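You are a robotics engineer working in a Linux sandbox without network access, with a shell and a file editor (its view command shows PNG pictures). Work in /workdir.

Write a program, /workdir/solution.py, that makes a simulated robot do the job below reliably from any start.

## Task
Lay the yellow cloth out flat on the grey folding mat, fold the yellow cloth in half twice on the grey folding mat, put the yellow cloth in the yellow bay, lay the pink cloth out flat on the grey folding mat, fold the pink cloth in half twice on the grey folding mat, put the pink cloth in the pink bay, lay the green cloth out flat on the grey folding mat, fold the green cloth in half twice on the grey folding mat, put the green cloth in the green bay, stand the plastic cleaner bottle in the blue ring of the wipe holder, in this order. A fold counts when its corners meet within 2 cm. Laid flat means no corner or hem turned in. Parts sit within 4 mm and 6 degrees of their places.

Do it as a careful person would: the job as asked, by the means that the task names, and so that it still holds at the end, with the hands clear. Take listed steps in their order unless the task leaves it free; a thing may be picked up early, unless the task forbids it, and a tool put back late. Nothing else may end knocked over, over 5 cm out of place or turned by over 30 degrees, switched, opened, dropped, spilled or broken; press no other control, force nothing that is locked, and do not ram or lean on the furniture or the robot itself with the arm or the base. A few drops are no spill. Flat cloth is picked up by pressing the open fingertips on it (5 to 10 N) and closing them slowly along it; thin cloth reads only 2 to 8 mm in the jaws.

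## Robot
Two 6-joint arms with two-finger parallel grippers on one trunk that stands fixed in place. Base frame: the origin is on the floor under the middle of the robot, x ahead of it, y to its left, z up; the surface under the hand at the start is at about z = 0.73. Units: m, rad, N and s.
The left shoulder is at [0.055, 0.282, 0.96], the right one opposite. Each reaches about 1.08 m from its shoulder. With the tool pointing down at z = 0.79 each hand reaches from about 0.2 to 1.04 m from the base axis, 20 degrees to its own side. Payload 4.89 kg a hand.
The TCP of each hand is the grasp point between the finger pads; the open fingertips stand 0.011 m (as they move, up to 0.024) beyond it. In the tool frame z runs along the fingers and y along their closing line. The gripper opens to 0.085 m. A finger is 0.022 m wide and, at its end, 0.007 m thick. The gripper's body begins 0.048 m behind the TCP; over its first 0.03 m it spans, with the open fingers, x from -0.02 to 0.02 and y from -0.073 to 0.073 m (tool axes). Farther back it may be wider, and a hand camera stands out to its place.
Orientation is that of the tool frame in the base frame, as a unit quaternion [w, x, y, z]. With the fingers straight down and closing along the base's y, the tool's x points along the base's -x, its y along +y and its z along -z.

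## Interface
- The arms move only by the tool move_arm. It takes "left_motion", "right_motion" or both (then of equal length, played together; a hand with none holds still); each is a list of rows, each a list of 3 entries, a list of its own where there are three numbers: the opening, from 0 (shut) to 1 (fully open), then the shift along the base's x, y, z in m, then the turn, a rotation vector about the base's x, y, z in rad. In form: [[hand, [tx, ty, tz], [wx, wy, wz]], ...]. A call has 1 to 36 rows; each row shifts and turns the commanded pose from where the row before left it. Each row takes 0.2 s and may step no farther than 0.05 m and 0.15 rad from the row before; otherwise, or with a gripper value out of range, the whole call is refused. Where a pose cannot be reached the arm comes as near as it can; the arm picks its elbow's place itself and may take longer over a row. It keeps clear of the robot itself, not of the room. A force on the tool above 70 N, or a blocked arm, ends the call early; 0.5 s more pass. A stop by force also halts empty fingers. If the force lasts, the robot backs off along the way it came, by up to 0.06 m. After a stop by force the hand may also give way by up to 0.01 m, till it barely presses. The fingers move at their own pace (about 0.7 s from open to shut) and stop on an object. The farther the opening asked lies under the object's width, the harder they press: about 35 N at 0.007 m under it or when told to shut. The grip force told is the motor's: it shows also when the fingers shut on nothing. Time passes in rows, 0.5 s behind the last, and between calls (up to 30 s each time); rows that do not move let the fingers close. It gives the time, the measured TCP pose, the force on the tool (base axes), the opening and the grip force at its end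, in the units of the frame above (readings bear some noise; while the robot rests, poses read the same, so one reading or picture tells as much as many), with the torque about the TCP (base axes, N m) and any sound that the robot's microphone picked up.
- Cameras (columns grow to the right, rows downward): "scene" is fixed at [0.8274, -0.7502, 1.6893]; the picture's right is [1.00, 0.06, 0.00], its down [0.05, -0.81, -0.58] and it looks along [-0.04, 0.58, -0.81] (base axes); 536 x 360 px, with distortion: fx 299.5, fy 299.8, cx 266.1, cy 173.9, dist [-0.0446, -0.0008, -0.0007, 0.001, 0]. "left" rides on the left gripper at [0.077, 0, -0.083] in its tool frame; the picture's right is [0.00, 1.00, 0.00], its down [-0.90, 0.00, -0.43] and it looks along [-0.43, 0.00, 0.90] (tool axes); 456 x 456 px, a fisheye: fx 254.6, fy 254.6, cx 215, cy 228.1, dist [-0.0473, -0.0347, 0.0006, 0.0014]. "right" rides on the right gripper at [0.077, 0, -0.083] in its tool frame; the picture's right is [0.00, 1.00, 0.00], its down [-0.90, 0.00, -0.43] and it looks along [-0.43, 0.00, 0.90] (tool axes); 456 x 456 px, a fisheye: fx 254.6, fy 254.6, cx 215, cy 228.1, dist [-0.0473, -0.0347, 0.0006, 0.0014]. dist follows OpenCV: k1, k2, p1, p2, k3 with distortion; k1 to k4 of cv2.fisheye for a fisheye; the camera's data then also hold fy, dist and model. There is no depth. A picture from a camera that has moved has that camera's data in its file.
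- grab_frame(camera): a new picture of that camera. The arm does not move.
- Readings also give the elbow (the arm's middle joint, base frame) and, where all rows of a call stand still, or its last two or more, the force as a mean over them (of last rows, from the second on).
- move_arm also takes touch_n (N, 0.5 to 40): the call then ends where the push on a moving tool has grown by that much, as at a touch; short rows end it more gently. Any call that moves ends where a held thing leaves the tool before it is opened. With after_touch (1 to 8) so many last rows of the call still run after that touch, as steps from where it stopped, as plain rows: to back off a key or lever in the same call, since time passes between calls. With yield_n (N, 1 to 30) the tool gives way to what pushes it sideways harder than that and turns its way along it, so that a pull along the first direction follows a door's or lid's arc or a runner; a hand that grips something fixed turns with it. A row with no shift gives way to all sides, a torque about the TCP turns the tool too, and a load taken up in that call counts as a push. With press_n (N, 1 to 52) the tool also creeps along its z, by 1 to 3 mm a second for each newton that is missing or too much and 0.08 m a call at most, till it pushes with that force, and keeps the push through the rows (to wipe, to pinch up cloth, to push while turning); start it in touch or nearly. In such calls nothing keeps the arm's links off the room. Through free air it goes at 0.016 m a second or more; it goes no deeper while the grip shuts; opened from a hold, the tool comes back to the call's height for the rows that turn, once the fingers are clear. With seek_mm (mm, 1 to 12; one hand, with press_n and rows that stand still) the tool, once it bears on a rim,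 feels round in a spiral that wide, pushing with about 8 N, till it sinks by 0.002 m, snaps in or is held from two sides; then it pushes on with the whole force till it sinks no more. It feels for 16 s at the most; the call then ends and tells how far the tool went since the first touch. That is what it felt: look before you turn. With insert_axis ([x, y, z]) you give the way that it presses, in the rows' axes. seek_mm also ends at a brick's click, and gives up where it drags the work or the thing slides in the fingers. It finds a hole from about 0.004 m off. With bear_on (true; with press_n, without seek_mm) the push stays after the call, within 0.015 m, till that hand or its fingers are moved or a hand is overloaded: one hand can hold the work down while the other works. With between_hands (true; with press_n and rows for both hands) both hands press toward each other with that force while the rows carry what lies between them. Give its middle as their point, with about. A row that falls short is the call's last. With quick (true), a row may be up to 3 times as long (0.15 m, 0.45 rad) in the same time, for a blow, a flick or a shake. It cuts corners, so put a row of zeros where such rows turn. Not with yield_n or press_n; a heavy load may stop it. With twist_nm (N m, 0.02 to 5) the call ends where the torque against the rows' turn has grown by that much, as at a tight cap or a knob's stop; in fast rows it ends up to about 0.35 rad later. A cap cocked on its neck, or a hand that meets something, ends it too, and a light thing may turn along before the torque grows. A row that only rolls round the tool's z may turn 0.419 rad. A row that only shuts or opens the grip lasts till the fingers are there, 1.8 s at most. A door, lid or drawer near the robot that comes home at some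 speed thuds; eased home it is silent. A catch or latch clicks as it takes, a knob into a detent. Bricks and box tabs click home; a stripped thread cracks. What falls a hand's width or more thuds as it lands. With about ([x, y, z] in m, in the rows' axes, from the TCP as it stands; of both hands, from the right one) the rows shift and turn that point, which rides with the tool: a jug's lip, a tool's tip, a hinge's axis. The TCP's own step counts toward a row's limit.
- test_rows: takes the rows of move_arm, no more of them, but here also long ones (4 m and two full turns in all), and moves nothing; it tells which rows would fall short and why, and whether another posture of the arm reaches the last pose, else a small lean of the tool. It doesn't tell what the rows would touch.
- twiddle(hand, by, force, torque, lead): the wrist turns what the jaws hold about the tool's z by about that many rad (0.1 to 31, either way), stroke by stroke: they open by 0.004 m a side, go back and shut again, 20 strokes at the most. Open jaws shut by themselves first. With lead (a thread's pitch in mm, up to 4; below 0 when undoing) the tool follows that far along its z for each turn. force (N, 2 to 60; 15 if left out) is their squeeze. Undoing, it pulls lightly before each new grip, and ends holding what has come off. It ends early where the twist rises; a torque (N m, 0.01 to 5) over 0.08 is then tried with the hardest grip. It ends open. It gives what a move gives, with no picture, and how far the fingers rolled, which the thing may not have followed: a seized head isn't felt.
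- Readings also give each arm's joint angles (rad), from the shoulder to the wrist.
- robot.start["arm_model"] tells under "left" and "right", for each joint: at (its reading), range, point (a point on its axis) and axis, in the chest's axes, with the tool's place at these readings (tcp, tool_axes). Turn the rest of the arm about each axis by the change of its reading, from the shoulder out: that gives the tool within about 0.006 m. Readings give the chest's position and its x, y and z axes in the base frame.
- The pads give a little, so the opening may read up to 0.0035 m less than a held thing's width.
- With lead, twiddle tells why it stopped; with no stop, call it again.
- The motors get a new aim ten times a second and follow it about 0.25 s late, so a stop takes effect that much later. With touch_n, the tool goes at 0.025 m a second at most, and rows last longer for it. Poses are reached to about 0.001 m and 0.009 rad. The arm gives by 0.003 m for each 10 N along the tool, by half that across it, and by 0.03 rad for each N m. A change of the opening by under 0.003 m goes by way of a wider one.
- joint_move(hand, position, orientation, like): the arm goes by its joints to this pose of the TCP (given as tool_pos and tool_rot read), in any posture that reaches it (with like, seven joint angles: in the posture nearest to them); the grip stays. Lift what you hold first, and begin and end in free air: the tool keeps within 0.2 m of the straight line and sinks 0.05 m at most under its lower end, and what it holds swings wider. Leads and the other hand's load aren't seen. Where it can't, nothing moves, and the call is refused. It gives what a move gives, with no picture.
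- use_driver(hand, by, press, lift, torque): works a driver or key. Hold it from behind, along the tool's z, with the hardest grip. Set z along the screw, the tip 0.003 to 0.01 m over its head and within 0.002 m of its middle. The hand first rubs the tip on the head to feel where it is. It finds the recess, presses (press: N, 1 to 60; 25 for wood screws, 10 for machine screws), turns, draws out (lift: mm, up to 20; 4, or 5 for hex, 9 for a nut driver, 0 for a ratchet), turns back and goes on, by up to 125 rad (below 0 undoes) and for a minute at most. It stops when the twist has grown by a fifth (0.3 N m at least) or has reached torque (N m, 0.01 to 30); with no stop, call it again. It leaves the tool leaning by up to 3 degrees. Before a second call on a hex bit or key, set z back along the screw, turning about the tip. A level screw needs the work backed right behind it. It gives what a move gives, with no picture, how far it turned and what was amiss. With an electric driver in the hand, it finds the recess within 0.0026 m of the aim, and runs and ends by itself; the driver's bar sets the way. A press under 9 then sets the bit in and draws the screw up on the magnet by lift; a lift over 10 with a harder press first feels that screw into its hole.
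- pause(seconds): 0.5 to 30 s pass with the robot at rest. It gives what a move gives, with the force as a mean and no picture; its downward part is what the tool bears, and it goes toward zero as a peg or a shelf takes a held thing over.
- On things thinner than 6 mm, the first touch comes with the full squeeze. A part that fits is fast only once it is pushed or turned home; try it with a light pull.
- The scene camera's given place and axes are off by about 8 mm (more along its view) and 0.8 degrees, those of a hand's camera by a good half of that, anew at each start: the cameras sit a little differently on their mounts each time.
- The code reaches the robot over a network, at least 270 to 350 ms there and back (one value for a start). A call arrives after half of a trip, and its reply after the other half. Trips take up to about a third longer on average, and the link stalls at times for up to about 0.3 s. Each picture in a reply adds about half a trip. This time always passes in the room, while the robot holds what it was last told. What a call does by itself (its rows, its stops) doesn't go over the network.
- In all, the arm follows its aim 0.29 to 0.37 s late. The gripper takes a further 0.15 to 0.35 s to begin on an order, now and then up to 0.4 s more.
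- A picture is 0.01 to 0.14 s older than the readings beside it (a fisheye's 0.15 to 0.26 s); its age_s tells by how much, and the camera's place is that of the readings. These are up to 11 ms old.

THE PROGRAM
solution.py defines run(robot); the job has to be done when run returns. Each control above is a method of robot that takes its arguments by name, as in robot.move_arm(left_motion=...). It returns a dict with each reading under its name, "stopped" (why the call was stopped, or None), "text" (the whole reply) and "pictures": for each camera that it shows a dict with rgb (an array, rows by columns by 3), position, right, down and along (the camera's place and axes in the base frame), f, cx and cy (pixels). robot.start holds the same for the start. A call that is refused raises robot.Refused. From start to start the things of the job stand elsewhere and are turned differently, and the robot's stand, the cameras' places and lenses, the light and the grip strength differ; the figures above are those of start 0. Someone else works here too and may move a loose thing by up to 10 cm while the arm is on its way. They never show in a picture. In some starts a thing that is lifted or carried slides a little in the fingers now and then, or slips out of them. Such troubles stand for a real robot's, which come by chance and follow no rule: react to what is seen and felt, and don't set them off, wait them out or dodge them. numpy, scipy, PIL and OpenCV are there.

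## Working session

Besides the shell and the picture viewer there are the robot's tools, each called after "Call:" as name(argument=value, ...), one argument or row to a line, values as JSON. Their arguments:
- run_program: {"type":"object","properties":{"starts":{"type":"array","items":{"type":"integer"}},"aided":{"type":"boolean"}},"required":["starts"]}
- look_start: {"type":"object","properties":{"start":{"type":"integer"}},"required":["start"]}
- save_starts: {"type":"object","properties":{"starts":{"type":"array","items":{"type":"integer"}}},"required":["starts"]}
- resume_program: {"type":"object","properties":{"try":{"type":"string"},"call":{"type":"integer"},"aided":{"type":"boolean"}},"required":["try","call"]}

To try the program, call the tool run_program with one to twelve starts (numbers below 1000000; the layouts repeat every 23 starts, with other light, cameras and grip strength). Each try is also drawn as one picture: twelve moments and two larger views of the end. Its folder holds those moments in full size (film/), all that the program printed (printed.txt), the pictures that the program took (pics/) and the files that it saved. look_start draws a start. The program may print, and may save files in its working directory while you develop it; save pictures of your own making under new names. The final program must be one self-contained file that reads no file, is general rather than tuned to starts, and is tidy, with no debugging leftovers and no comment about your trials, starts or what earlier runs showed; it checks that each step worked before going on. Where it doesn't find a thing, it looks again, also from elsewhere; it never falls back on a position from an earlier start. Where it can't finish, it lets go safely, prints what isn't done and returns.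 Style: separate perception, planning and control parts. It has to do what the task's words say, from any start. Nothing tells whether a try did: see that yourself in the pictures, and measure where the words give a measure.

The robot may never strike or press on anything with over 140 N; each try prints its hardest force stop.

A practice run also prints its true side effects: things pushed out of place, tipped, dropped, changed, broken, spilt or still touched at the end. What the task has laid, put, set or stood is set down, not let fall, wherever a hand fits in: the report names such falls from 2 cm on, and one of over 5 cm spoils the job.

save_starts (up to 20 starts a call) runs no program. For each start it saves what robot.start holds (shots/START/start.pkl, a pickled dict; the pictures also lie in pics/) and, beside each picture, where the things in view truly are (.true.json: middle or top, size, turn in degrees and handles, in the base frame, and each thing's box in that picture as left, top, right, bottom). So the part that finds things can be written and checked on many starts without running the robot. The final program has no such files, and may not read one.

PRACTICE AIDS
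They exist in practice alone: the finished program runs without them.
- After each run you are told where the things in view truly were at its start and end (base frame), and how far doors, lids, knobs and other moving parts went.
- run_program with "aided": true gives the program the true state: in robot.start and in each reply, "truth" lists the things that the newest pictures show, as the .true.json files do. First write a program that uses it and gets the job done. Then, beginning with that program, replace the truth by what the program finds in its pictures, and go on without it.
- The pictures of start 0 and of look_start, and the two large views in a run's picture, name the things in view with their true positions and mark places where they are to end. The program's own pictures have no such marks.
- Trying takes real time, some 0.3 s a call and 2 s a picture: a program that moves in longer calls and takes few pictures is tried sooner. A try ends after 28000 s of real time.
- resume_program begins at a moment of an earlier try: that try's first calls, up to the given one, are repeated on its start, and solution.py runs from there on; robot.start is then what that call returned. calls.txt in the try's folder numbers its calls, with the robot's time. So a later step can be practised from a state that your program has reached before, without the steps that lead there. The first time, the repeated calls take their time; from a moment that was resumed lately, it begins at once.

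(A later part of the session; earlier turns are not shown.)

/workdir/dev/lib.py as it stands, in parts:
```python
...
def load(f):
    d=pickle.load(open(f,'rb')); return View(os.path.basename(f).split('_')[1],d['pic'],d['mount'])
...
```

Call:
run_program(
  starts=[155,156,157,158,159,160,161,162,163,164,165,166],
)

```text
start 155: the program ran to its end; ended at 929 s after 360 calls; force stops 1, the hardest at 70 N; side effects: none; picture: runs/024_start155/film.png
truly, at the start (base frame, m): yellow cloth middle [0.764, 0.237, 0.749]; grey folding mat top [0.795, -0.055, 0.733], turned -90.0 degrees; yellow bay top [0.903, -0.335, 0.735], turned -90.0 degrees; pink cloth middle [0.951, 0.17, 0.746]; pink bay top [0.725, -0.335, 0.735], turned -90.0 degrees; green cloth middle [0.814, 0.395, 0.746]; green bay top [0.725, -0.513, 0.735], turned -90.0 degrees; plastic cleaner bottle middle [1.103, -0.228, 0.804], turned -120.0 degrees; sample cup middle [0.88, 0.65, 1.13], turned 180.0 degrees; sample cup middle [0.97, 0.64, 1.13], turned 180.0 degrees
truly, at the end (base frame, m): yellow cloth middle [0.9, -0.332, 0.741]; grey folding mat top [0.795, -0.055, 0.733], turned -90.0 degrees; yellow bay top [0.903, -0.335, 0.735], turned -90.0 degrees; pink cloth middle [0.723, -0.326, 0.741]; pink bay top [0.725, -0.335, 0.735], turned -90.0 degrees; green cloth middle [0.724, -0.511, 0.742]; green bay top [0.725, -0.513, 0.735], turned -90.0 degrees; plastic cleaner bottle middle [0.903, -0.514, 0.809], turned -139.0 degrees; sample cup middle [0.88, 0.65, 1.13], turned 180.0 degrees; dust cap box middle [0.765, -0.935, 0.758], turned -94.0 degrees
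The yellow cloth lies folded in its bay.
The pink cloth lies folded in its bay.
The green cloth lies folded in its bay.
The bottle stands in its ring.

start 156: the program ran to its end; ended at 834 s after 313 calls; force stops 0; side effects: none; picture: runs/024_start156/film.png
truly, at the start (base frame, m): yellow cloth middle [0.764, 0.237, 0.749]; grey folding mat top [0.795, -0.055, 0.733], turned -90.0 degrees; yellow bay top [0.903, -0.335, 0.735], turned -90.0 degrees; pink cloth middle [0.931, 0.229, 0.746]; pink bay top [0.725, -0.335, 0.735], turned -90.0 degrees; green cloth middle [0.814, 0.395, 0.746]; green bay top [0.725, -0.513, 0.735], turned -90.0 degrees; plastic cleaner bottle middle [1.045, -0.179, 0.804], turned -48.0 degrees; sample cup middle [0.88, 0.65, 1.13], turned 180.0 degrees; sample cup middle [0.97, 0.64, 1.13], turned 180.0 degrees
truly, at the end (base frame, m): yellow cloth middle [0.902, -0.328, 0.741]; grey folding mat top [0.795, -0.055, 0.733], turned -90.0 degrees; yellow bay top [0.903, -0.335, 0.735], turned -90.0 degrees; pink cloth middle [0.718, -0.334, 0.74]; pink bay top [0.725, -0.335, 0.735], turned -90.0 degrees; green cloth middle [0.726, -0.511, 0.741]; green bay top [0.725, -0.513, 0.735], turned -90.0 degrees; plastic cleaner bottle middle [0.902, -0.513, 0.809], turned -70.0 degrees; sample cup middle [0.88, 0.65, 1.13], turned 180.0 degrees; dust cap box middle [0.765, -0.935, 0.758], turned -94.0 degrees
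The yellow cloth lies folded in its bay.
The pink cloth lies folded in its bay.
The green cloth lies folded in its bay.
The bottle stands in its ring.

start 157: the program ran to its end; ended at 1523 s after 568 calls; force stops 0; side effects: none; picture: runs/024_start157/film.png
truly, at the start (base frame, m): yellow cloth middle [0.764, 0.237, 0.749]; grey folding mat top [0.795, -0.055, 0.733], turned -90.0 degrees; yellow bay top [0.903, -0.335, 0.735], turned -90.0 degrees; pink cloth middle [0.979, 0.197, 0.746]; pink bay top [0.725, -0.335, 0.735], turned -90.0 degrees; green cloth middle [0.814, 0.395, 0.746]; green bay top [0.725, -0.513, 0.735], turned -90.0 degrees; plastic cleaner bottle middle [1.084, -0.19, 0.804], turned -58.0 degrees
truly, at the end (base frame, m): yellow cloth middle [0.903, -0.331, 0.74]; grey folding mat top [0.795, -0.055, 0.733], turned -90.0 degrees; yellow bay top [0.903, -0.335, 0.735], turned -90.0 degrees; pink cloth middle [0.72, -0.334, 0.741]; pink bay top [0.725, -0.335, 0.735], turned -90.0 degrees; green cloth middle [0.731, -0.503, 0.741]; green bay top [0.725, -0.513, 0.735], turned -90.0 degrees; plastic cleaner bottle middle [0.904, -0.514, 0.809], turned -80.0 degrees; sample cup middle [0.88, 0.65, 1.13], turned 180.0 degrees; dust cap box middle [0.765, -0.935, 0.758], turned -94.0 degrees
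The yellow cloth lies folded in its bay.
The pink cloth lies folded in its bay.
The green cloth lies folded in its bay.
The bottle stands in its ring.

start 158: the program ran to its end; ended at 1015 s after 396 calls; force stops 0; side effects: none; picture: runs/024_start158/film.png
truly, at the start (base frame, m): yellow cloth middle [0.764, 0.237, 0.749]; grey folding mat top [0.795, -0.055, 0.733], turned -90.0 degrees; yellow bay top [0.903, -0.335, 0.735], turned -90.0 degrees; pink cloth middle [0.94, 0.209, 0.75]; pink bay top [0.725, -0.335, 0.735], turned -90.0 degrees; green cloth middle [0.814, 0.395, 0.746]; green bay top [0.725, -0.513, 0.735], turned -90.0 degrees; plastic cleaner bottle middle [1.069, -0.321, 0.804], turned -18.0 degrees
truly, at the end (base frame, m): yellow cloth middle [0.898, -0.336, 0.741]; grey folding mat top [0.795, -0.055, 0.733], turned -90.0 degrees; yellow bay top [0.903, -0.335, 0.735], turned -90.0 degrees; pink cloth middle [0.721, -0.338, 0.741]; pink bay top [0.725, -0.335, 0.735], turned -90.0 degrees; green cloth middle [0.729, -0.506, 0.741]; green bay top [0.725, -0.513, 0.735], turned -90.0 degrees; plastic cleaner bottle middle [0.903, -0.513, 0.809], turned -30.0 degrees; sample cup middle [0.88, 0.65, 1.13], turned 180.0 degrees; dust cap box middle [0.765, -0.935, 0.758], turned -94.0 degrees
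The yellow cloth lies folded in its bay.
The pink cloth lies folded in its bay.
The green cloth lies folded in its bay.
The bottle stands in its ring.

start 159: the program ran to its end; ended at 892 s after 357 calls; force stops 0; side effects: none; picture: runs/024_start159/film.png
truly, at the start (base frame, m): yellow cloth middle [0.764, 0.237, 0.749]; grey folding mat top [0.795, -0.055, 0.733], turned -90.0 degrees; yellow bay top [0.903, -0.335, 0.735], turned -90.0 degrees; pink cloth middle [0.928, 0.181, 0.75]; pink bay top [0.725, -0.335, 0.735], turned -90.0 degrees; green cloth middle [0.814, 0.395, 0.746]; green bay top [0.725, -0.513, 0.735], turned -90.0 degrees; plastic cleaner bottle middle [1.071, -0.153, 0.804], turned -159.0 degrees
truly, at the end (base frame, m): yellow cloth middle [0.903, -0.338, 0.741]; grey folding mat top [0.795, -0.055, 0.733], turned -90.0 degrees; yellow bay top [0.903, -0.335, 0.735], turned -90.0 degrees; pink cloth middle [0.721, -0.338, 0.741]; pink bay top [0.725, -0.335, 0.735], turned -90.0 degrees; green cloth middle [0.729, -0.508, 0.741]; green bay top [0.725, -0.513, 0.735], turned -90.0 degrees; plastic cleaner bottle middle [0.904, -0.513, 0.809], turned 178.0 degrees; sample cup middle [0.88, 0.65, 1.13], turned 180.0 degrees; dust cap box middle [0.765, -0.935, 0.758], turned -94.0 degrees
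The yellow cloth lies folded in its bay.
The pink cloth lies folded in its bay.
The green cloth lies folded in its bay.
The bottle stands in its ring.

start 160: the program ran to its end; ended at 1210 s after 472 calls; force stops 0; side effects: none; picture: runs/024_start160/film.png
truly, at the start (base frame, m): yellow cloth middle [0.711, 0.199, 0.747]; grey folding mat top [0.795, -0.055, 0.733], turned -90.0 degrees; yellow bay top [0.903, -0.335, 0.735], turned -90.0 degrees; pink cloth middle [0.927, 0.189, 0.746]; pink bay top [0.725, -0.335, 0.735], turned -90.0 degrees; green cloth middle [0.814, 0.395, 0.746]; green bay top [0.725, -0.513, 0.735], turned -90.0 degrees; plastic cleaner bottle middle [1.052, -0.161, 0.804], turned 36.0 degrees
truly, at the end (base frame, m): yellow cloth middle [0.907, -0.334, 0.741]; grey folding mat top [0.795, -0.055, 0.733], turned -90.0 degrees; yellow bay top [0.903, -0.335, 0.735], turned -90.0 degrees; pink cloth middle [0.723, -0.334, 0.741]; pink bay top [0.725, -0.335, 0.735], turned -90.0 degrees; green cloth middle [0.727, -0.519, 0.741]; green bay top [0.725, -0.513, 0.735], turned -90.0 degrees; plastic cleaner bottle middle [0.904, -0.514, 0.809], turned 17.0 degrees; dust cap box middle [0.765, -0.935, 0.758], turned -94.0 degrees
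The yellow cloth lies folded in its bay.
The pink cloth lies folded in its bay.
The green cloth lies folded in its bay.
The bottle stands in its ring.

start 161: the program ran to its end; ended at 1378 s after 531 calls; force stops 0; side effects: none; picture: runs/024_start161/film.png
truly, at the start (base frame, m): yellow cloth middle [0.764, 0.237, 0.749]; grey folding mat top [0.795, -0.055, 0.733], turned -90.0 degrees; yellow bay top [0.903, -0.335, 0.735], turned -90.0 degrees; pink cloth middle [0.939, 0.2, 0.747]; pink bay top [0.725, -0.335, 0.735], turned -90.0 degrees; green cloth middle [0.814, 0.395, 0.746]; green bay top [0.725, -0.513, 0.735], turned -90.0 degrees; plastic cleaner bottle middle [1.09, -0.19, 0.804], turned 61.0 degrees
truly, at the end (base frame, m): yellow cloth middle [0.902, -0.337, 0.741]; grey folding mat top [0.795, -0.055, 0.733], turned -90.0 degrees; yellow bay top [0.903, -0.335, 0.735], turned -90.0 degrees; pink cloth middle [0.723, -0.331, 0.741]; pink bay top [0.725, -0.335, 0.735], turned -90.0 degrees; green cloth middle [0.724, -0.506, 0.741]; green bay top [0.725, -0.513, 0.735], turned -90.0 degrees; plastic cleaner bottle middle [0.904, -0.513, 0.809], turned 42.0 degrees; sample cup middle [0.88, 0.65, 1.13], turned 180.0 degrees; dust cap box middle [0.765, -0.935, 0.758], turned -94.0 degrees
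The yellow cloth lies folded in its bay.
The pink cloth lies folded in its bay.
The green cloth lies folded in its bay.
The bottle stands in its ring.

start 162: the program ran to its end; ended at 1885 s after 690 calls; force stops 0; side effects: none; picture: runs/024_start162/film.png
truly, at the start (base frame, m): yellow cloth middle [0.72, 0.205, 0.744]; grey folding mat top [0.795, -0.055, 0.733], turned -90.0 degrees; yellow bay top [0.903, -0.335, 0.735], turned -90.0 degrees; pink cloth middle [0.978, 0.183, 0.748]; pink bay top [0.725, -0.335, 0.735], turned -90.0 degrees; green cloth middle [0.814, 0.395, 0.746]; green bay top [0.725, -0.513, 0.735], turned -90.0 degrees; plastic cleaner bottle middle [1.058, -0.077, 0.804], turned 41.0 degrees; sample cup middle [0.88, 0.65, 1.13], turned 180.0 degrees
truly, at the end (base frame, m): yellow cloth middle [0.897, -0.336, 0.741]; grey folding mat top [0.795, -0.055, 0.733], turned -90.0 degrees; yellow bay top [0.903, -0.335, 0.735], turned -90.0 degrees; pink cloth middle [0.723, -0.338, 0.741]; pink bay top [0.725, -0.335, 0.735], turned -90.0 degrees; green cloth middle [0.723, -0.508, 0.741]; green bay top [0.725, -0.513, 0.735], turned -90.0 degrees; plastic cleaner bottle middle [0.904, -0.513, 0.809], turned 15.0 degrees; sample cup middle [0.88, 0.65, 1.13], turned 180.0 degrees; dust cap box middle [0.765, -0.935, 0.758], turned -94.0 degrees
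The yellow cloth lies folded in its bay.
The pink cloth lies folded in its bay.
The green cloth lies folded in its bay.
The bottle stands in its ring.

start 163: the program ran to its end; ended at 1589 s after 579 calls; force stops 0; side effects: none; picture: runs/024_start163/film.png
truly, at the start (base frame, m): yellow cloth middle [0.764, 0.237, 0.749]; grey folding mat top [0.795, -0.055, 0.733], turned -90.0 degrees; yellow bay top [0.903, -0.335, 0.735], turned -90.0 degrees; pink cloth middle [0.978, 0.19, 0.747]; pink bay top [0.725, -0.335, 0.735], turned -90.0 degrees; green cloth middle [0.814, 0.395, 0.746]; green bay top [0.725, -0.513, 0.735], turned -90.0 degrees; plastic cleaner bottle middle [1.098, -0.3, 0.804], turned -100.0 degrees
truly, at the end (base frame, m): yellow cloth middle [0.898, -0.336, 0.741]; grey folding mat top [0.795, -0.055, 0.733], turned -90.0 degrees; yellow bay top [0.903, -0.335, 0.735], turned -90.0 degrees; pink cloth middle [0.724, -0.331, 0.741]; pink bay top [0.725, -0.335, 0.735], turned -90.0 degrees; green cloth middle [0.721, -0.506, 0.742]; green bay top [0.725, -0.513, 0.735], turned -90.0 degrees; plastic cleaner bottle middle [0.902, -0.512, 0.809], turned -119.0 degrees; sample cup middle [0.88, 0.65, 1.13], turned 180.0 degrees; dust cap box middle [0.765, -0.935, 0.758], turned -94.0 degrees
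The yellow cloth lies folded in its bay.
The pink cloth lies folded in its bay.
The green cloth lies folded in its bay.
The bottle stands in its ring.

start 164: the program ran to its end; ended at 983 s after 381 calls; force stops 0; side effects: none; picture: runs/024_start164/film.png
truly, at the start (base frame, m): yellow cloth middle [0.735, 0.182, 0.748]; grey folding mat top [0.795, -0.055, 0.733], turned -90.0 degrees; yellow bay top [0.903, -0.335, 0.735], turned -90.0 degrees; pink cloth middle [0.95, 0.228, 0.757]; pink bay top [0.725, -0.335, 0.735], turned -90.0 degrees; green cloth middle [0.814, 0.395, 0.746]; green bay top [0.725, -0.513, 0.735], turned -90.0 degrees; plastic cleaner bottle middle [1.048, -0.154, 0.804], turned -173.0 degrees; sample cup middle [0.88, 0.65, 1.13], turned 180.0 degrees
truly, at the end (base frame, m): yellow cloth middle [0.902, -0.333, 0.74]; grey folding mat top [0.795, -0.055, 0.733], turned -90.0 degrees; yellow bay top [0.903, -0.335, 0.735], turned -90.0 degrees; pink cloth middle [0.732, -0.324, 0.741]; pink bay top [0.725, -0.335, 0.735], turned -90.0 degrees; green cloth middle [0.726, -0.515, 0.742]; green bay top [0.725, -0.513, 0.735], turned -90.0 degrees; plastic cleaner bottle middle [0.903, -0.514, 0.809], turned 165.0 degrees; sample cup middle [0.88, 0.65, 1.13], turned 180.0 degrees; dust cap box middle [0.765, -0.935, 0.758], turned -94.0 degrees
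The yellow cloth lies folded in its bay.
The pink cloth lies folded in its bay.
The green cloth lies folded in its bay.
The bottle stands in its ring.

start 165: the program ran to its end; ended at 1000 s after 381 calls; force stops 0; side effects: none; picture: runs/024_start165/film.png
truly, at the start (base frame, m): yellow cloth middle [0.764, 0.237, 0.749]; grey folding mat top [0.795, -0.055, 0.733], turned -90.0 degrees; yellow bay top [0.903, -0.335, 0.735], turned -90.0 degrees; pink cloth middle [0.953, 0.199, 0.751]; pink bay top [0.725, -0.335, 0.735], turned -90.0 degrees; green cloth middle [0.814, 0.395, 0.746]; green bay top [0.725, -0.513, 0.735], turned -90.0 degrees; plastic cleaner bottle middle [1.073, -0.264, 0.804], turned 43.0 degrees
truly, at the end (base frame, m): yellow cloth middle [0.9, -0.332, 0.741]; grey folding mat top [0.795, -0.055, 0.733], turned -90.0 degrees; yellow bay top [0.903, -0.335, 0.735], turned -90.0 degrees; pink cloth middle [0.735, -0.332, 0.741]; pink bay top [0.725, -0.335, 0.735], turned -90.0 degrees; green cloth middle [0.719, -0.507, 0.74]; green bay top [0.725, -0.513, 0.735], turned -90.0 degrees; plastic cleaner bottle middle [0.902, -0.513, 0.809], turned 25.0 degrees; sample cup middle [0.88, 0.65, 1.13], turned 180.0 degrees; dust cap box middle [0.765, -0.935, 0.758], turned -94.0 degrees
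The yellow cloth lies folded in its bay.
The pink cloth lies folded in its bay.
The green cloth lies folded in its bay.
The bottle stands in its ring.

start 166: the program ran to its end; ended at 945 s after 369 calls; force stops 1, the hardest at 70 N; side effects: none; picture: runs/024_start166/film.png
truly, at the start (base frame, m): yellow cloth middle [0.764, 0.237, 0.749]; grey folding mat top [0.795, -0.055, 0.733], turned -90.0 degrees; yellow bay top [0.903, -0.335, 0.735], turned -90.0 degrees; pink cloth middle [0.93, 0.23, 0.752]; pink bay top [0.725, -0.335, 0.735], turned -90.0 degrees; green cloth middle [0.814, 0.395, 0.746]; green bay top [0.725, -0.513, 0.735], turned -90.0 degrees; plastic cleaner bottle middle [1.033, -0.081, 0.804], turned -171.0 degrees; sample cup middle [0.88, 0.65, 1.13], turned 180.0 degrees
truly, at the end (base frame, m): yellow cloth middle [0.899, -0.328, 0.741]; grey folding mat top [0.795, -0.055, 0.733], turned -90.0 degrees; yellow bay top [0.903, -0.335, 0.735], turned -90.0 degrees; pink cloth middle [0.728, -0.334, 0.741]; pink bay top [0.725, -0.335, 0.735], turned -90.0 degrees; green cloth middle [0.72, -0.511, 0.74]; green bay top [0.725, -0.513, 0.735], turned -90.0 degrees; plastic cleaner bottle middle [0.904, -0.514, 0.809], turned 161.0 degrees; sample cup middle [0.88, 0.65, 1.13], turned 180.0 degrees; dust cap box middle [0.765, -0.935, 0.758], turned -94.0 degrees
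The yellow cloth lies folded in its bay.
The pink cloth lies folded in its bay.
The green cloth lies folded in its bay.
The bottle stands in its ring.
```

```bash
cd /workdir; cmp solution.py dev/final_024.py && echo same; ls runs/024_start155 runs/024_start155/film; ls runs/024_start155/pics | wc -l; ls runs/024_start155/pics | sed -n '1,30p'; cat $(ls runs/024_start155/pics/*right.json | sed -n 5p); head -30 runs/024_start155/calls.txt | cut -c1-200; grep -ihE "force|left the tool|thud" runs/024_start*/calls.txt | cut -c1-200 | head -30
```

```text
same
runs/024_start155:
calls.txt
film
film.png
pics
printed.txt
solution.py

runs/024_start155/film:
00_0s.png
01_40s.png
02_75s.png
03_118s.png
04_173s.png
05_243s.png
06_297s.png
07_417s.png
08_569s.png
09_748s.png
10_814s.png
11_929s.png
220
000_left.json
000_left.png
000_right.json
000_right.png
000_scene.json
000_scene.png
001_scene.json
001_scene.png
003_left.json
003_left.png
004_right.json
004_right.png
007_left.json
007_left.png
008_right.json
008_right.png
010_right.json
010_right.png
013_right.json
013_right.png
015_left.json
015_left.png
016_right.json
016_right.png
019_left.json
019_left.png
021_left.json
021_left.png
032_left.json
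032_left.png
{"position": [0.7523, -0.4601, 1.0579], "right": [0.0077, 1.0, 0.0023], "down": [0.9006, -0.0079, 0.4346], "along": [0.4346, -0.0013, -0.9006], "f": 254.6, "cx": 215.0, "cy": 228.1, "fy": 254.6, "dist": [-0.0473, -0.0347, 0.0006, 0.0014], "model": "fisheye", "age_s": 0.165}1 0.2 s grab_frame
2 3.1 s move_arm
3 3.4 s grab_frame
4 3.9 s grab_frame
5 8.0 s move_arm
6 8.3 s grab_frame
7 8.8 s grab_frame
8 12.2 s move_arm
9 12.5 s grab_frame
10 14.9 s move_arm
11 15.2 s grab_frame
12 18.6 s move_arm
13 19.0 s grab_frame
14 19.4 s grab_frame
15 22.8 s move_arm
16 23.1 s grab_frame
17 25.4 s move_arm
18 25.7 s grab_frame
19 29.3 s move_arm
20 32.9 s move_arm
21 34.2 s move_arm
22 40.1 s move_arm
23 43.5 s move_arm
24 50.7 s move_arm
25 54.8 s move_arm
26 55.1 s grab_frame
27 55.6 s grab_frame
28 60.4 s move_arm
29 66.9 s move_arm
30 68.3 s move_arm
```

View /workdir/runs/024_start155/film.png

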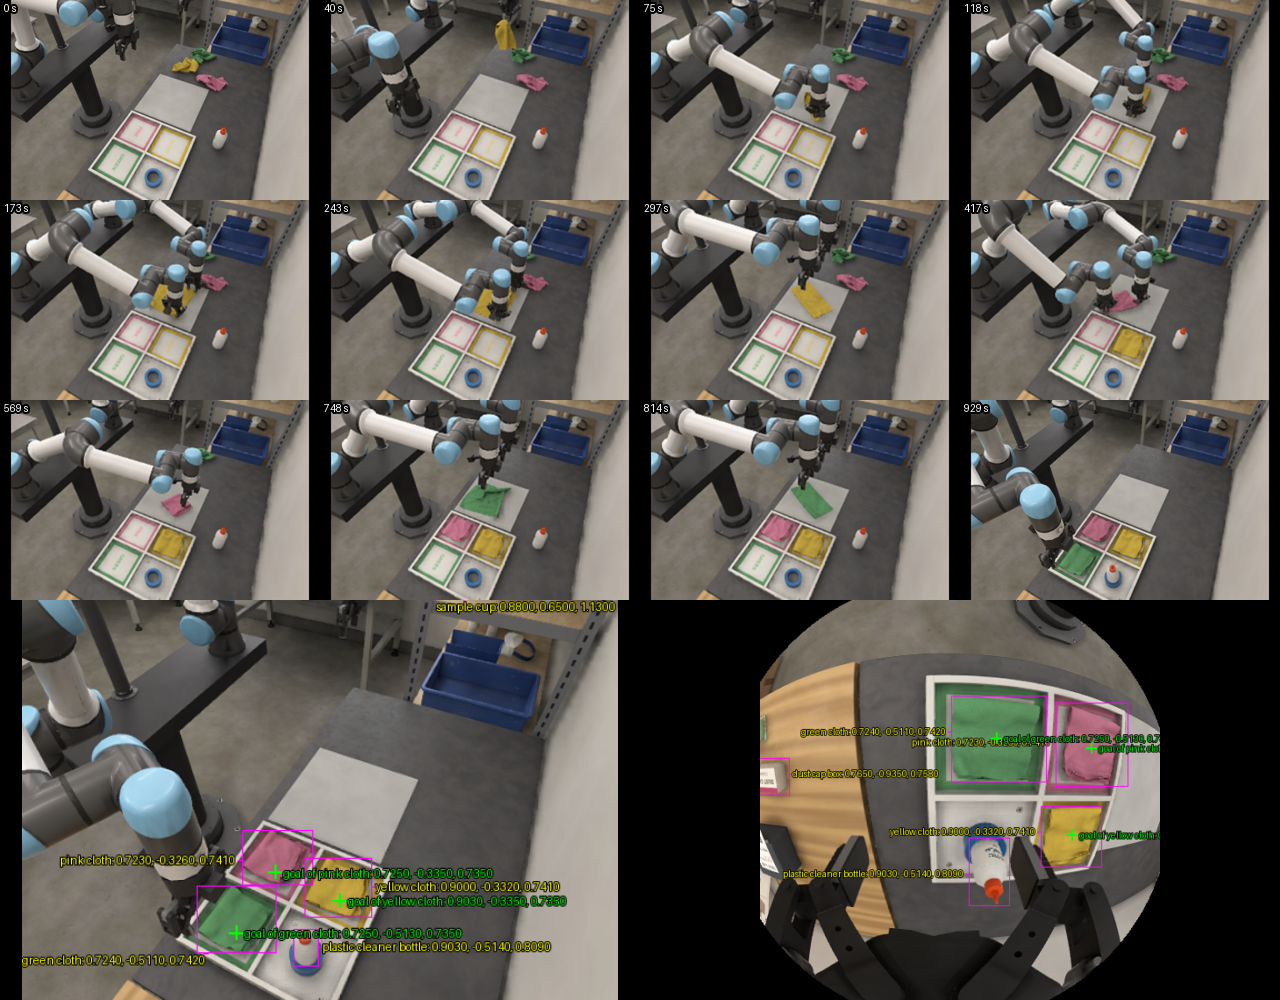

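```bash
cd /workdir; cmp solution.py dev/final_024.py && echo same; python -m py_compile solution.py && echo compiles; timeout 40 python - <<'E'
import json,glob,os
import numpy as np, cv2
bays={'y':(0.903,-0.335),'p':(0.725,-0.335),'g':(0.725,-0.513)}
f=sorted(glob.glob('runs/024_start155/pics/*_right.json'))
print(len(f)); 
for p in f[-6:]:
    d=json.load(open(p)); print(p, np.round(d['position'],3))
print(os.listdir('runs/024_start155'))
E
grep -n "^def \|^class " dev/lib.py; sed -n 1,60p dev/lib.py
```

```text
same
compiles
60
runs/024_start155/pics/391_right.json [ 0.695 -0.516  0.89 ]
runs/024_start155/pics/393_right.json [ 0.842 -0.3    1.058]
runs/024_start155/pics/395_right.json [ 0.829 -0.162  1.048]
runs/024_start155/pics/398_right.json [ 0.922 -0.247  0.89 ]
runs/024_start155/pics/406_right.json [ 0.673 -0.447  1.058]
runs/024_start155/pics/408_right.json [ 0.673 -0.586  1.056]
['film', 'calls.txt', 'solution.py', 'printed.txt', 'pics', 'film.png']
5:def log(*a): pass
7:def load(f):
9:def files(run,k,tag='*'): return sorted(glob.glob(f'/workdir/runs/{run}_start{k}/f[0-9]*_{tag}.pkl'))
10:def logtext(run,k): return open(f'/workdir/runs/{run}_start{k}/log.txt').read()
11:def ortho(v,D,z=0.734): return np.ascontiguousarray(D.warp(v,z).astype(np.uint8)[...,::-1])
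12:def save(ims,cols,lab): cv2.imwrite('/workdir/view/m.png',montage(ims,cols,lab))
import sys,glob,os,re
sys.path.insert(0,'/workdir/dev'); from montage import montage
os.chdir('/tmp')
exec(''.join(open(f).read() for f in sorted(glob.glob('/workdir/src/[1-3]_*.py'))))
def log(*a): pass
MAT=Square(np.array([0.795,-0.055]),0,0.33,0.733); HOLD=[Square(np.array(c),0,0.166,0.735) for c in ([0.903,-0.335],[0.725,-0.335],[0.725,-0.513])]
def load(f):
    d=pickle.load(open(f,'rb')); return View(os.path.basename(f).split('_')[1],d['pic'],d['mount'])
def files(run,k,tag='*'): return sorted(glob.glob(f'/workdir/runs/{run}_start{k}/f[0-9]*_{tag}.pkl'))
def logtext(run,k): return open(f'/workdir/runs/{run}_start{k}/log.txt').read()
def ortho(v,D,z=0.734): return np.ascontiguousarray(D.warp(v,z).astype(np.uint8)[...,::-1])
def save(ims,cols,lab): cv2.imwrite('/workdir/view/m.png',montage(ims,cols,lab))
```

```bash
cd /workdir; cat > /tmp/fin.py <<'E'
import json,glob,os
import numpy as np, cv2
bays={'y':(0.903,-0.335),'p':(0.725,-0.335),'g':(0.725,-0.513)}
def ortho(p,c,z=0.745,half=0.085,n=300):
    d=json.load(open(p)); im=cv2.imread(p[:-5]+'.png')
    u=np.linspace(-half,half,n); X,Y=np.meshgrid(c[0]+u,c[1]-u)
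    P=np.stack([X,Y,np.full_like(X,z)],-1)-np.array(d['position'])
    x=P@np.array(d['right']);y=P@np.array(d['down']);w=P@np.array(d['along'])
    r=np.hypot(x,y)+1e-9; t=np.arctan2(r,w); k=d['dist']
    td=t*(1+k[0]*t**2+k[1]*t**4+k[2]*t**6+k[3]*t**8)
    o=cv2.remap(im,(d['f']*td*x/r+d['cx']).astype('f4'),(d.get('fy',d['f'])*td*y/r+d['cy']).astype('f4'),cv2.INTER_CUBIC)
    L=int(0.02/(2*half)*n); cv2.line(o,(8,n-8),(8+L,n-8),(0,0,255),3)
    return o
tiles=[]
for s in range(155,167):
    fs=sorted(glob.glob(f'runs/024_start{s}/pics/*_right.json'),key=lambda p:int(os.path.basename(p).split('_')[0]))
    pos=[np.array(json.load(open(p))['position']) for p in fs]
    for b,c in bays.items():
        cand=[p for p,q in zip(fs,pos) if q[2]<0.93 and np.hypot(q[0]-c[0],q[1]-c[1])<0.07]
        o=ortho(cand[-1],c) if cand else np.zeros((300,300,3),'u1')
        cv2.putText(o,f'{s}{b} '+(os.path.basename(cand[-1])[:3] if cand else ''),(4,16),0,0.55,(255,255,255),2)
        tiles.append(o)
for j in range(2):
    T=tiles[j*18:(j+1)*18]
    cv2.imwrite(f'view/fin{j}.png',np.vstack([np.hstack(T[i*6:(i+1)*6]) for i in range(3)]))
E
timeout 60 python /tmp/fin.py
```

```text
(no output)
```

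View /workdir/view/fin0.png

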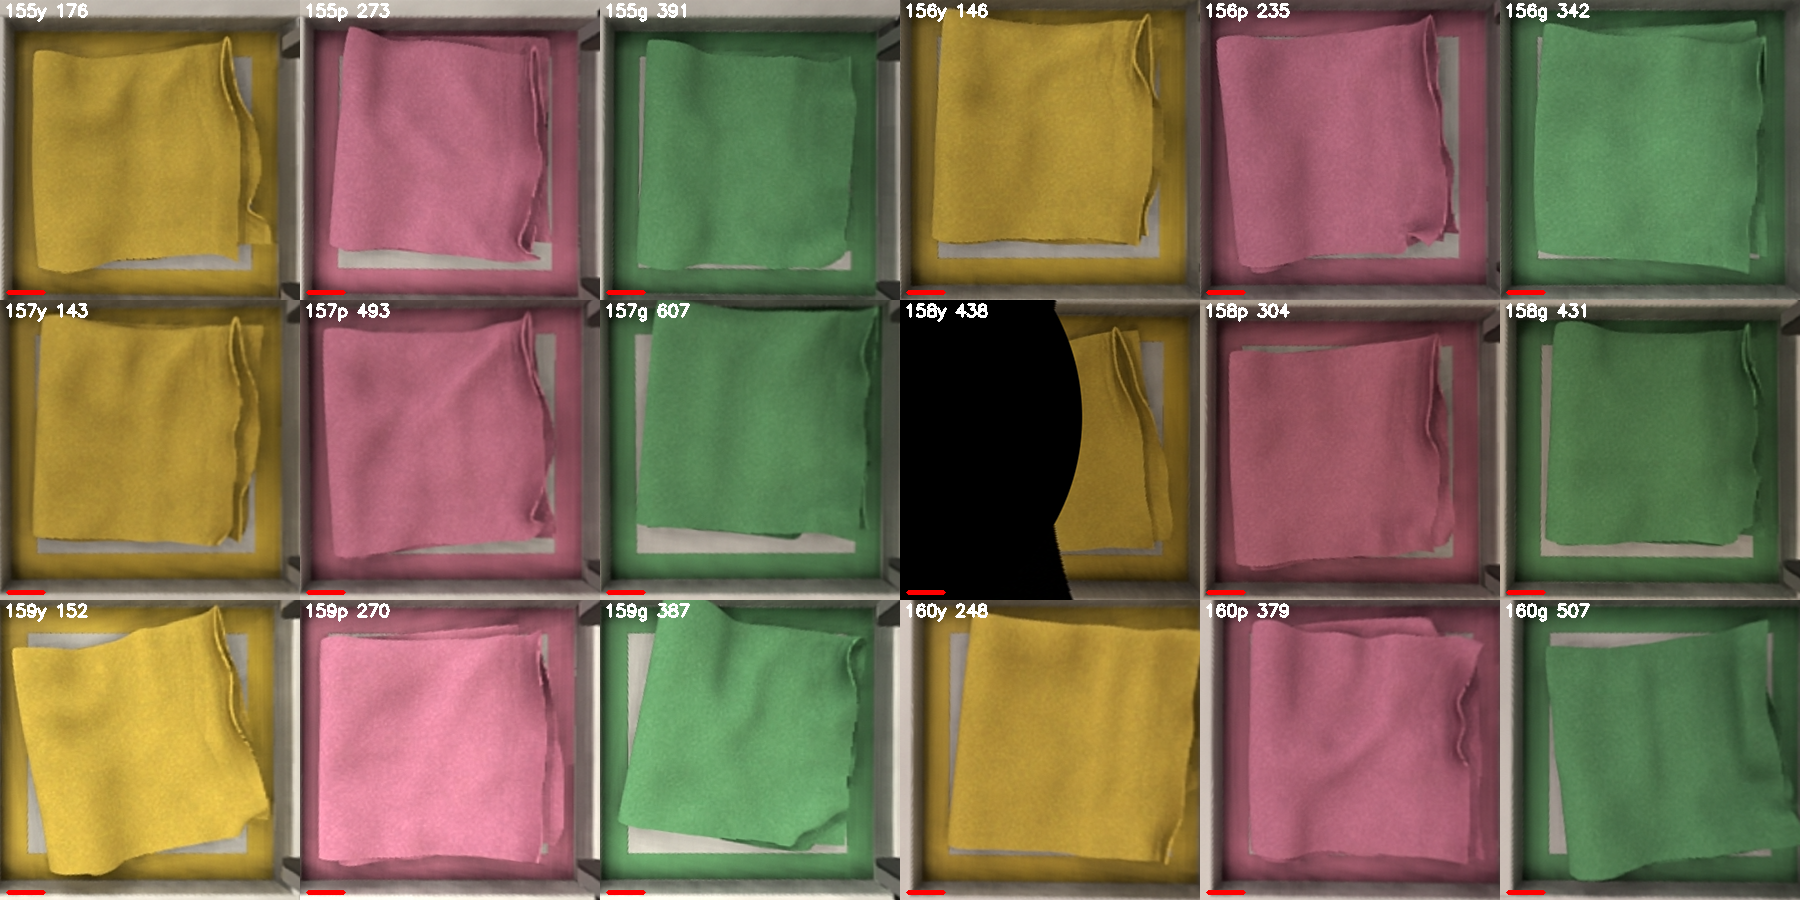

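View /workdir/view/fin1.png

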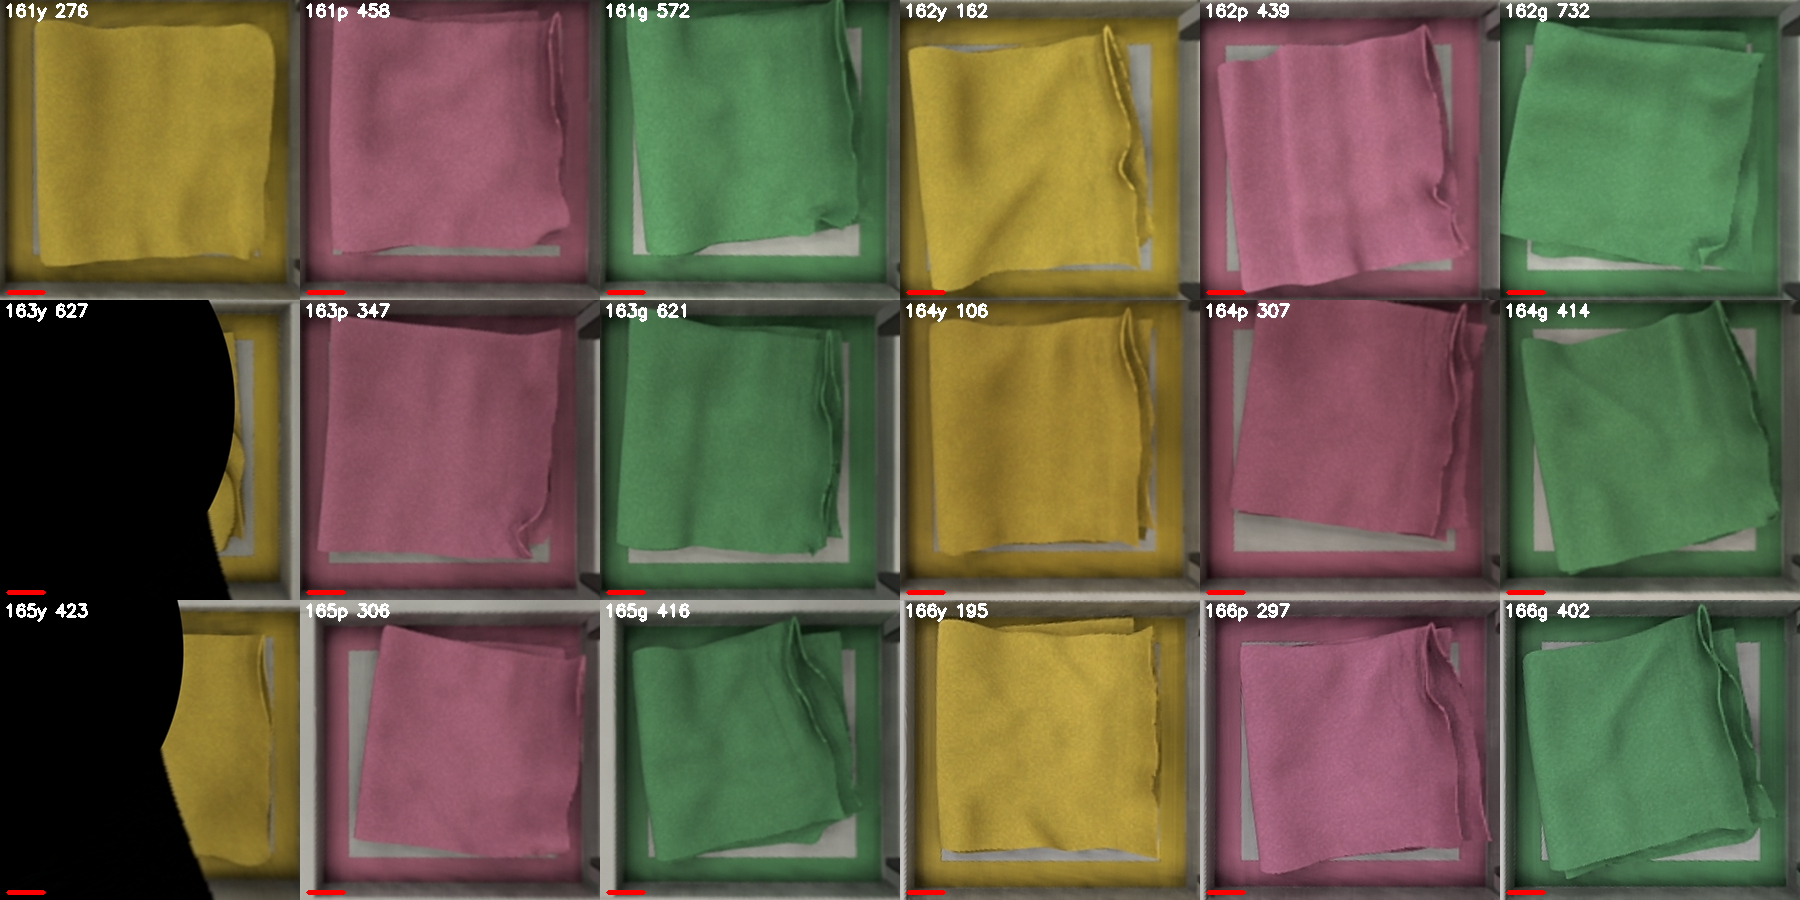

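```bash
cd /workdir; cat > /tmp/fin2.py <<'E'
src=open('/tmp/fin.py').read().split('tiles=[]')[0]; exec(src)
want=[(158,'y'),(163,'y'),(165,'y'),(155,'y'),(160,'y'),(160,'p'),(160,'g'),(162,'g'),(165,'g'),(166,'g'),(159,'y'),(161,'p')]
tiles=[]
for s,b in want:
    c=bays[b]
    fs=sorted(glob.glob(f'runs/024_start{s}/pics/*_right.json'),key=lambda p:int(os.path.basename(p).split('_')[0]))
    pos=[np.array(json.load(open(p))['position']) for p in fs]
    cand=[p for p,q in zip(fs,pos) if q[2]<0.93 and abs(q[1]-c[1])<0.035 and abs(q[0]-c[0])<0.06]
    o=ortho(cand[-1],c,half=0.1,n=460)
    o=np.clip(o.astype('f4')*1.35+1.2*(o.astype('f4')-cv2.GaussianBlur(o.astype('f4'),(0,0),4)),0,255).astype('u1')
    cv2.putText(o,f'{s}{b} '+os.path.basename(cand[-1])[:3],(4,16),0,0.55,(255,255,255),2); tiles.append(o)
cv2.imwrite('view/fin2.png',np.vstack([np.hstack(tiles[i*4:(i+1)*4]) for i in range(3)]))
E
timeout 60 python /tmp/fin2.py
```

```text
(no output)
```

View /workdir/view/fin2.png

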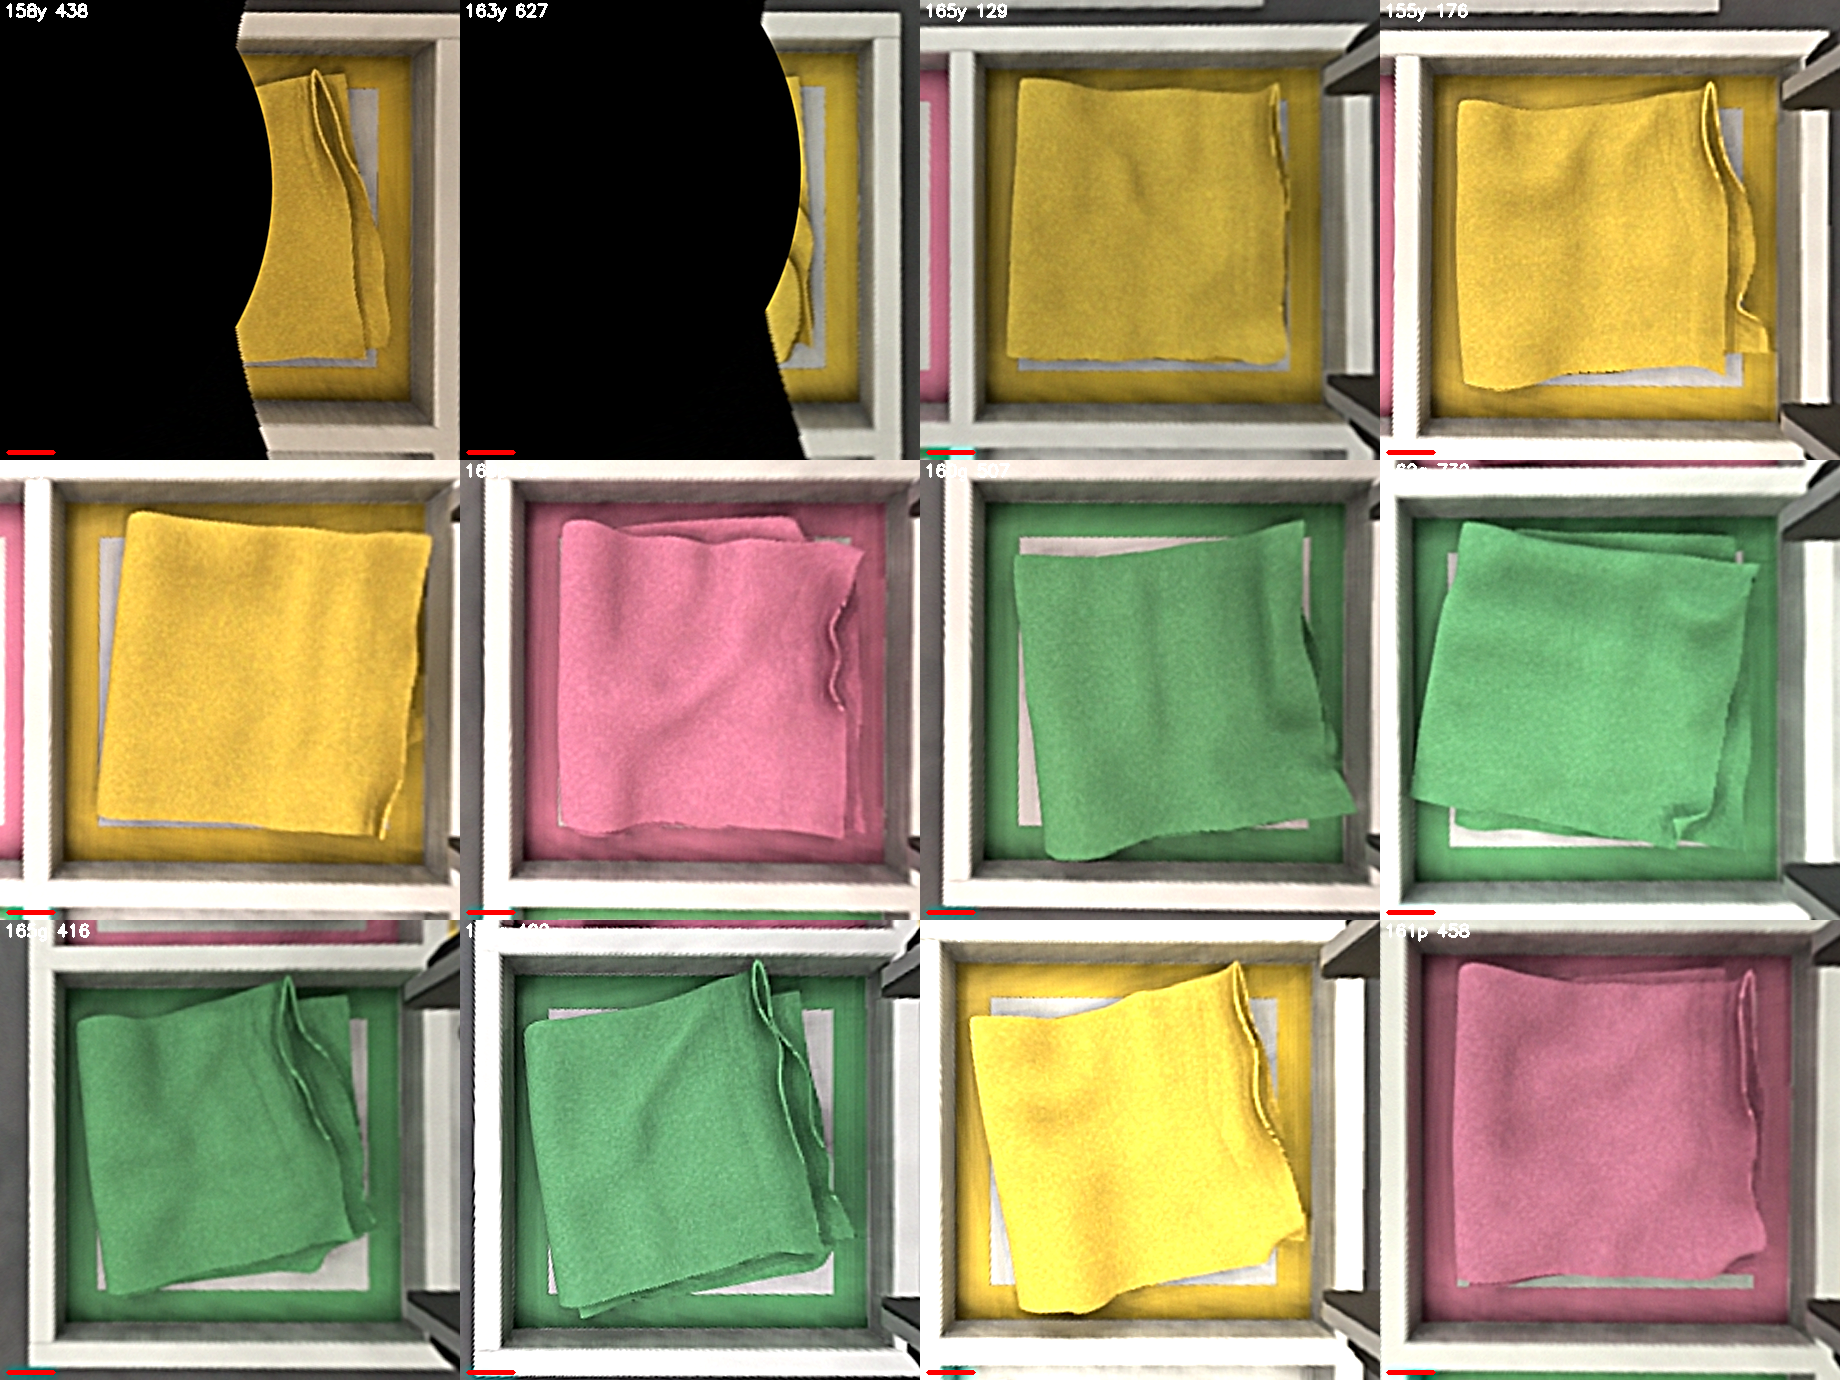

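```bash
cd /workdir; cat > /tmp/fin3.py <<'E'
src=open('/tmp/fin.py').read().split('tiles=[]')[0]; exec(src)
tiles=[]
for s,b in [(158,'y'),(163,'y')]:
    c=bays[b]
    fs=sorted(glob.glob(f'runs/024_start{s}/pics/*_right.json'),key=lambda p:int(os.path.basename(p).split('_')[0]))
    pos=[np.array(json.load(open(p))['position']) for p in fs]
    cand=[p for p,q in zip(fs,pos) if q[2]<0.93 and abs(q[1]-c[1])<0.035 and -0.06<q[0]-c[0]<0.02]
    cand=[p for p in cand if (ortho(p,c).sum(2)<10).mean()<0.1]
    o=ortho(cand[-1],c,half=0.1,n=460)
    o=np.clip(o.astype('f4')*1.35+1.2*(o.astype('f4')-cv2.GaussianBlur(o.astype('f4'),(0,0),4)),0,255).astype('u1')
    cv2.putText(o,f'{s}{b} '+os.path.basename(cand[-1])[:3],(4,16),0,0.55,(0,0,255),2); tiles.append(o)
cv2.imwrite('view/fin3.png',np.hstack(tiles))
E
timeout 60 python /tmp/fin3.py; for s in 155 166; do echo == $s; grep -n -i "force\|stop" runs/024_start$s/calls.txt | grep -v -i "touch" | head -5 | cut -c1-260; head -3 runs/024_start$s/calls.txt | cut -c1-200; done
```

```text
== 155
1 0.2 s grab_frame
2 3.1 s move_arm
3 3.4 s grab_frame
== 166
1 0.2 s grab_frame
2 3.1 s move_arm
3 3.5 s grab_frame
```

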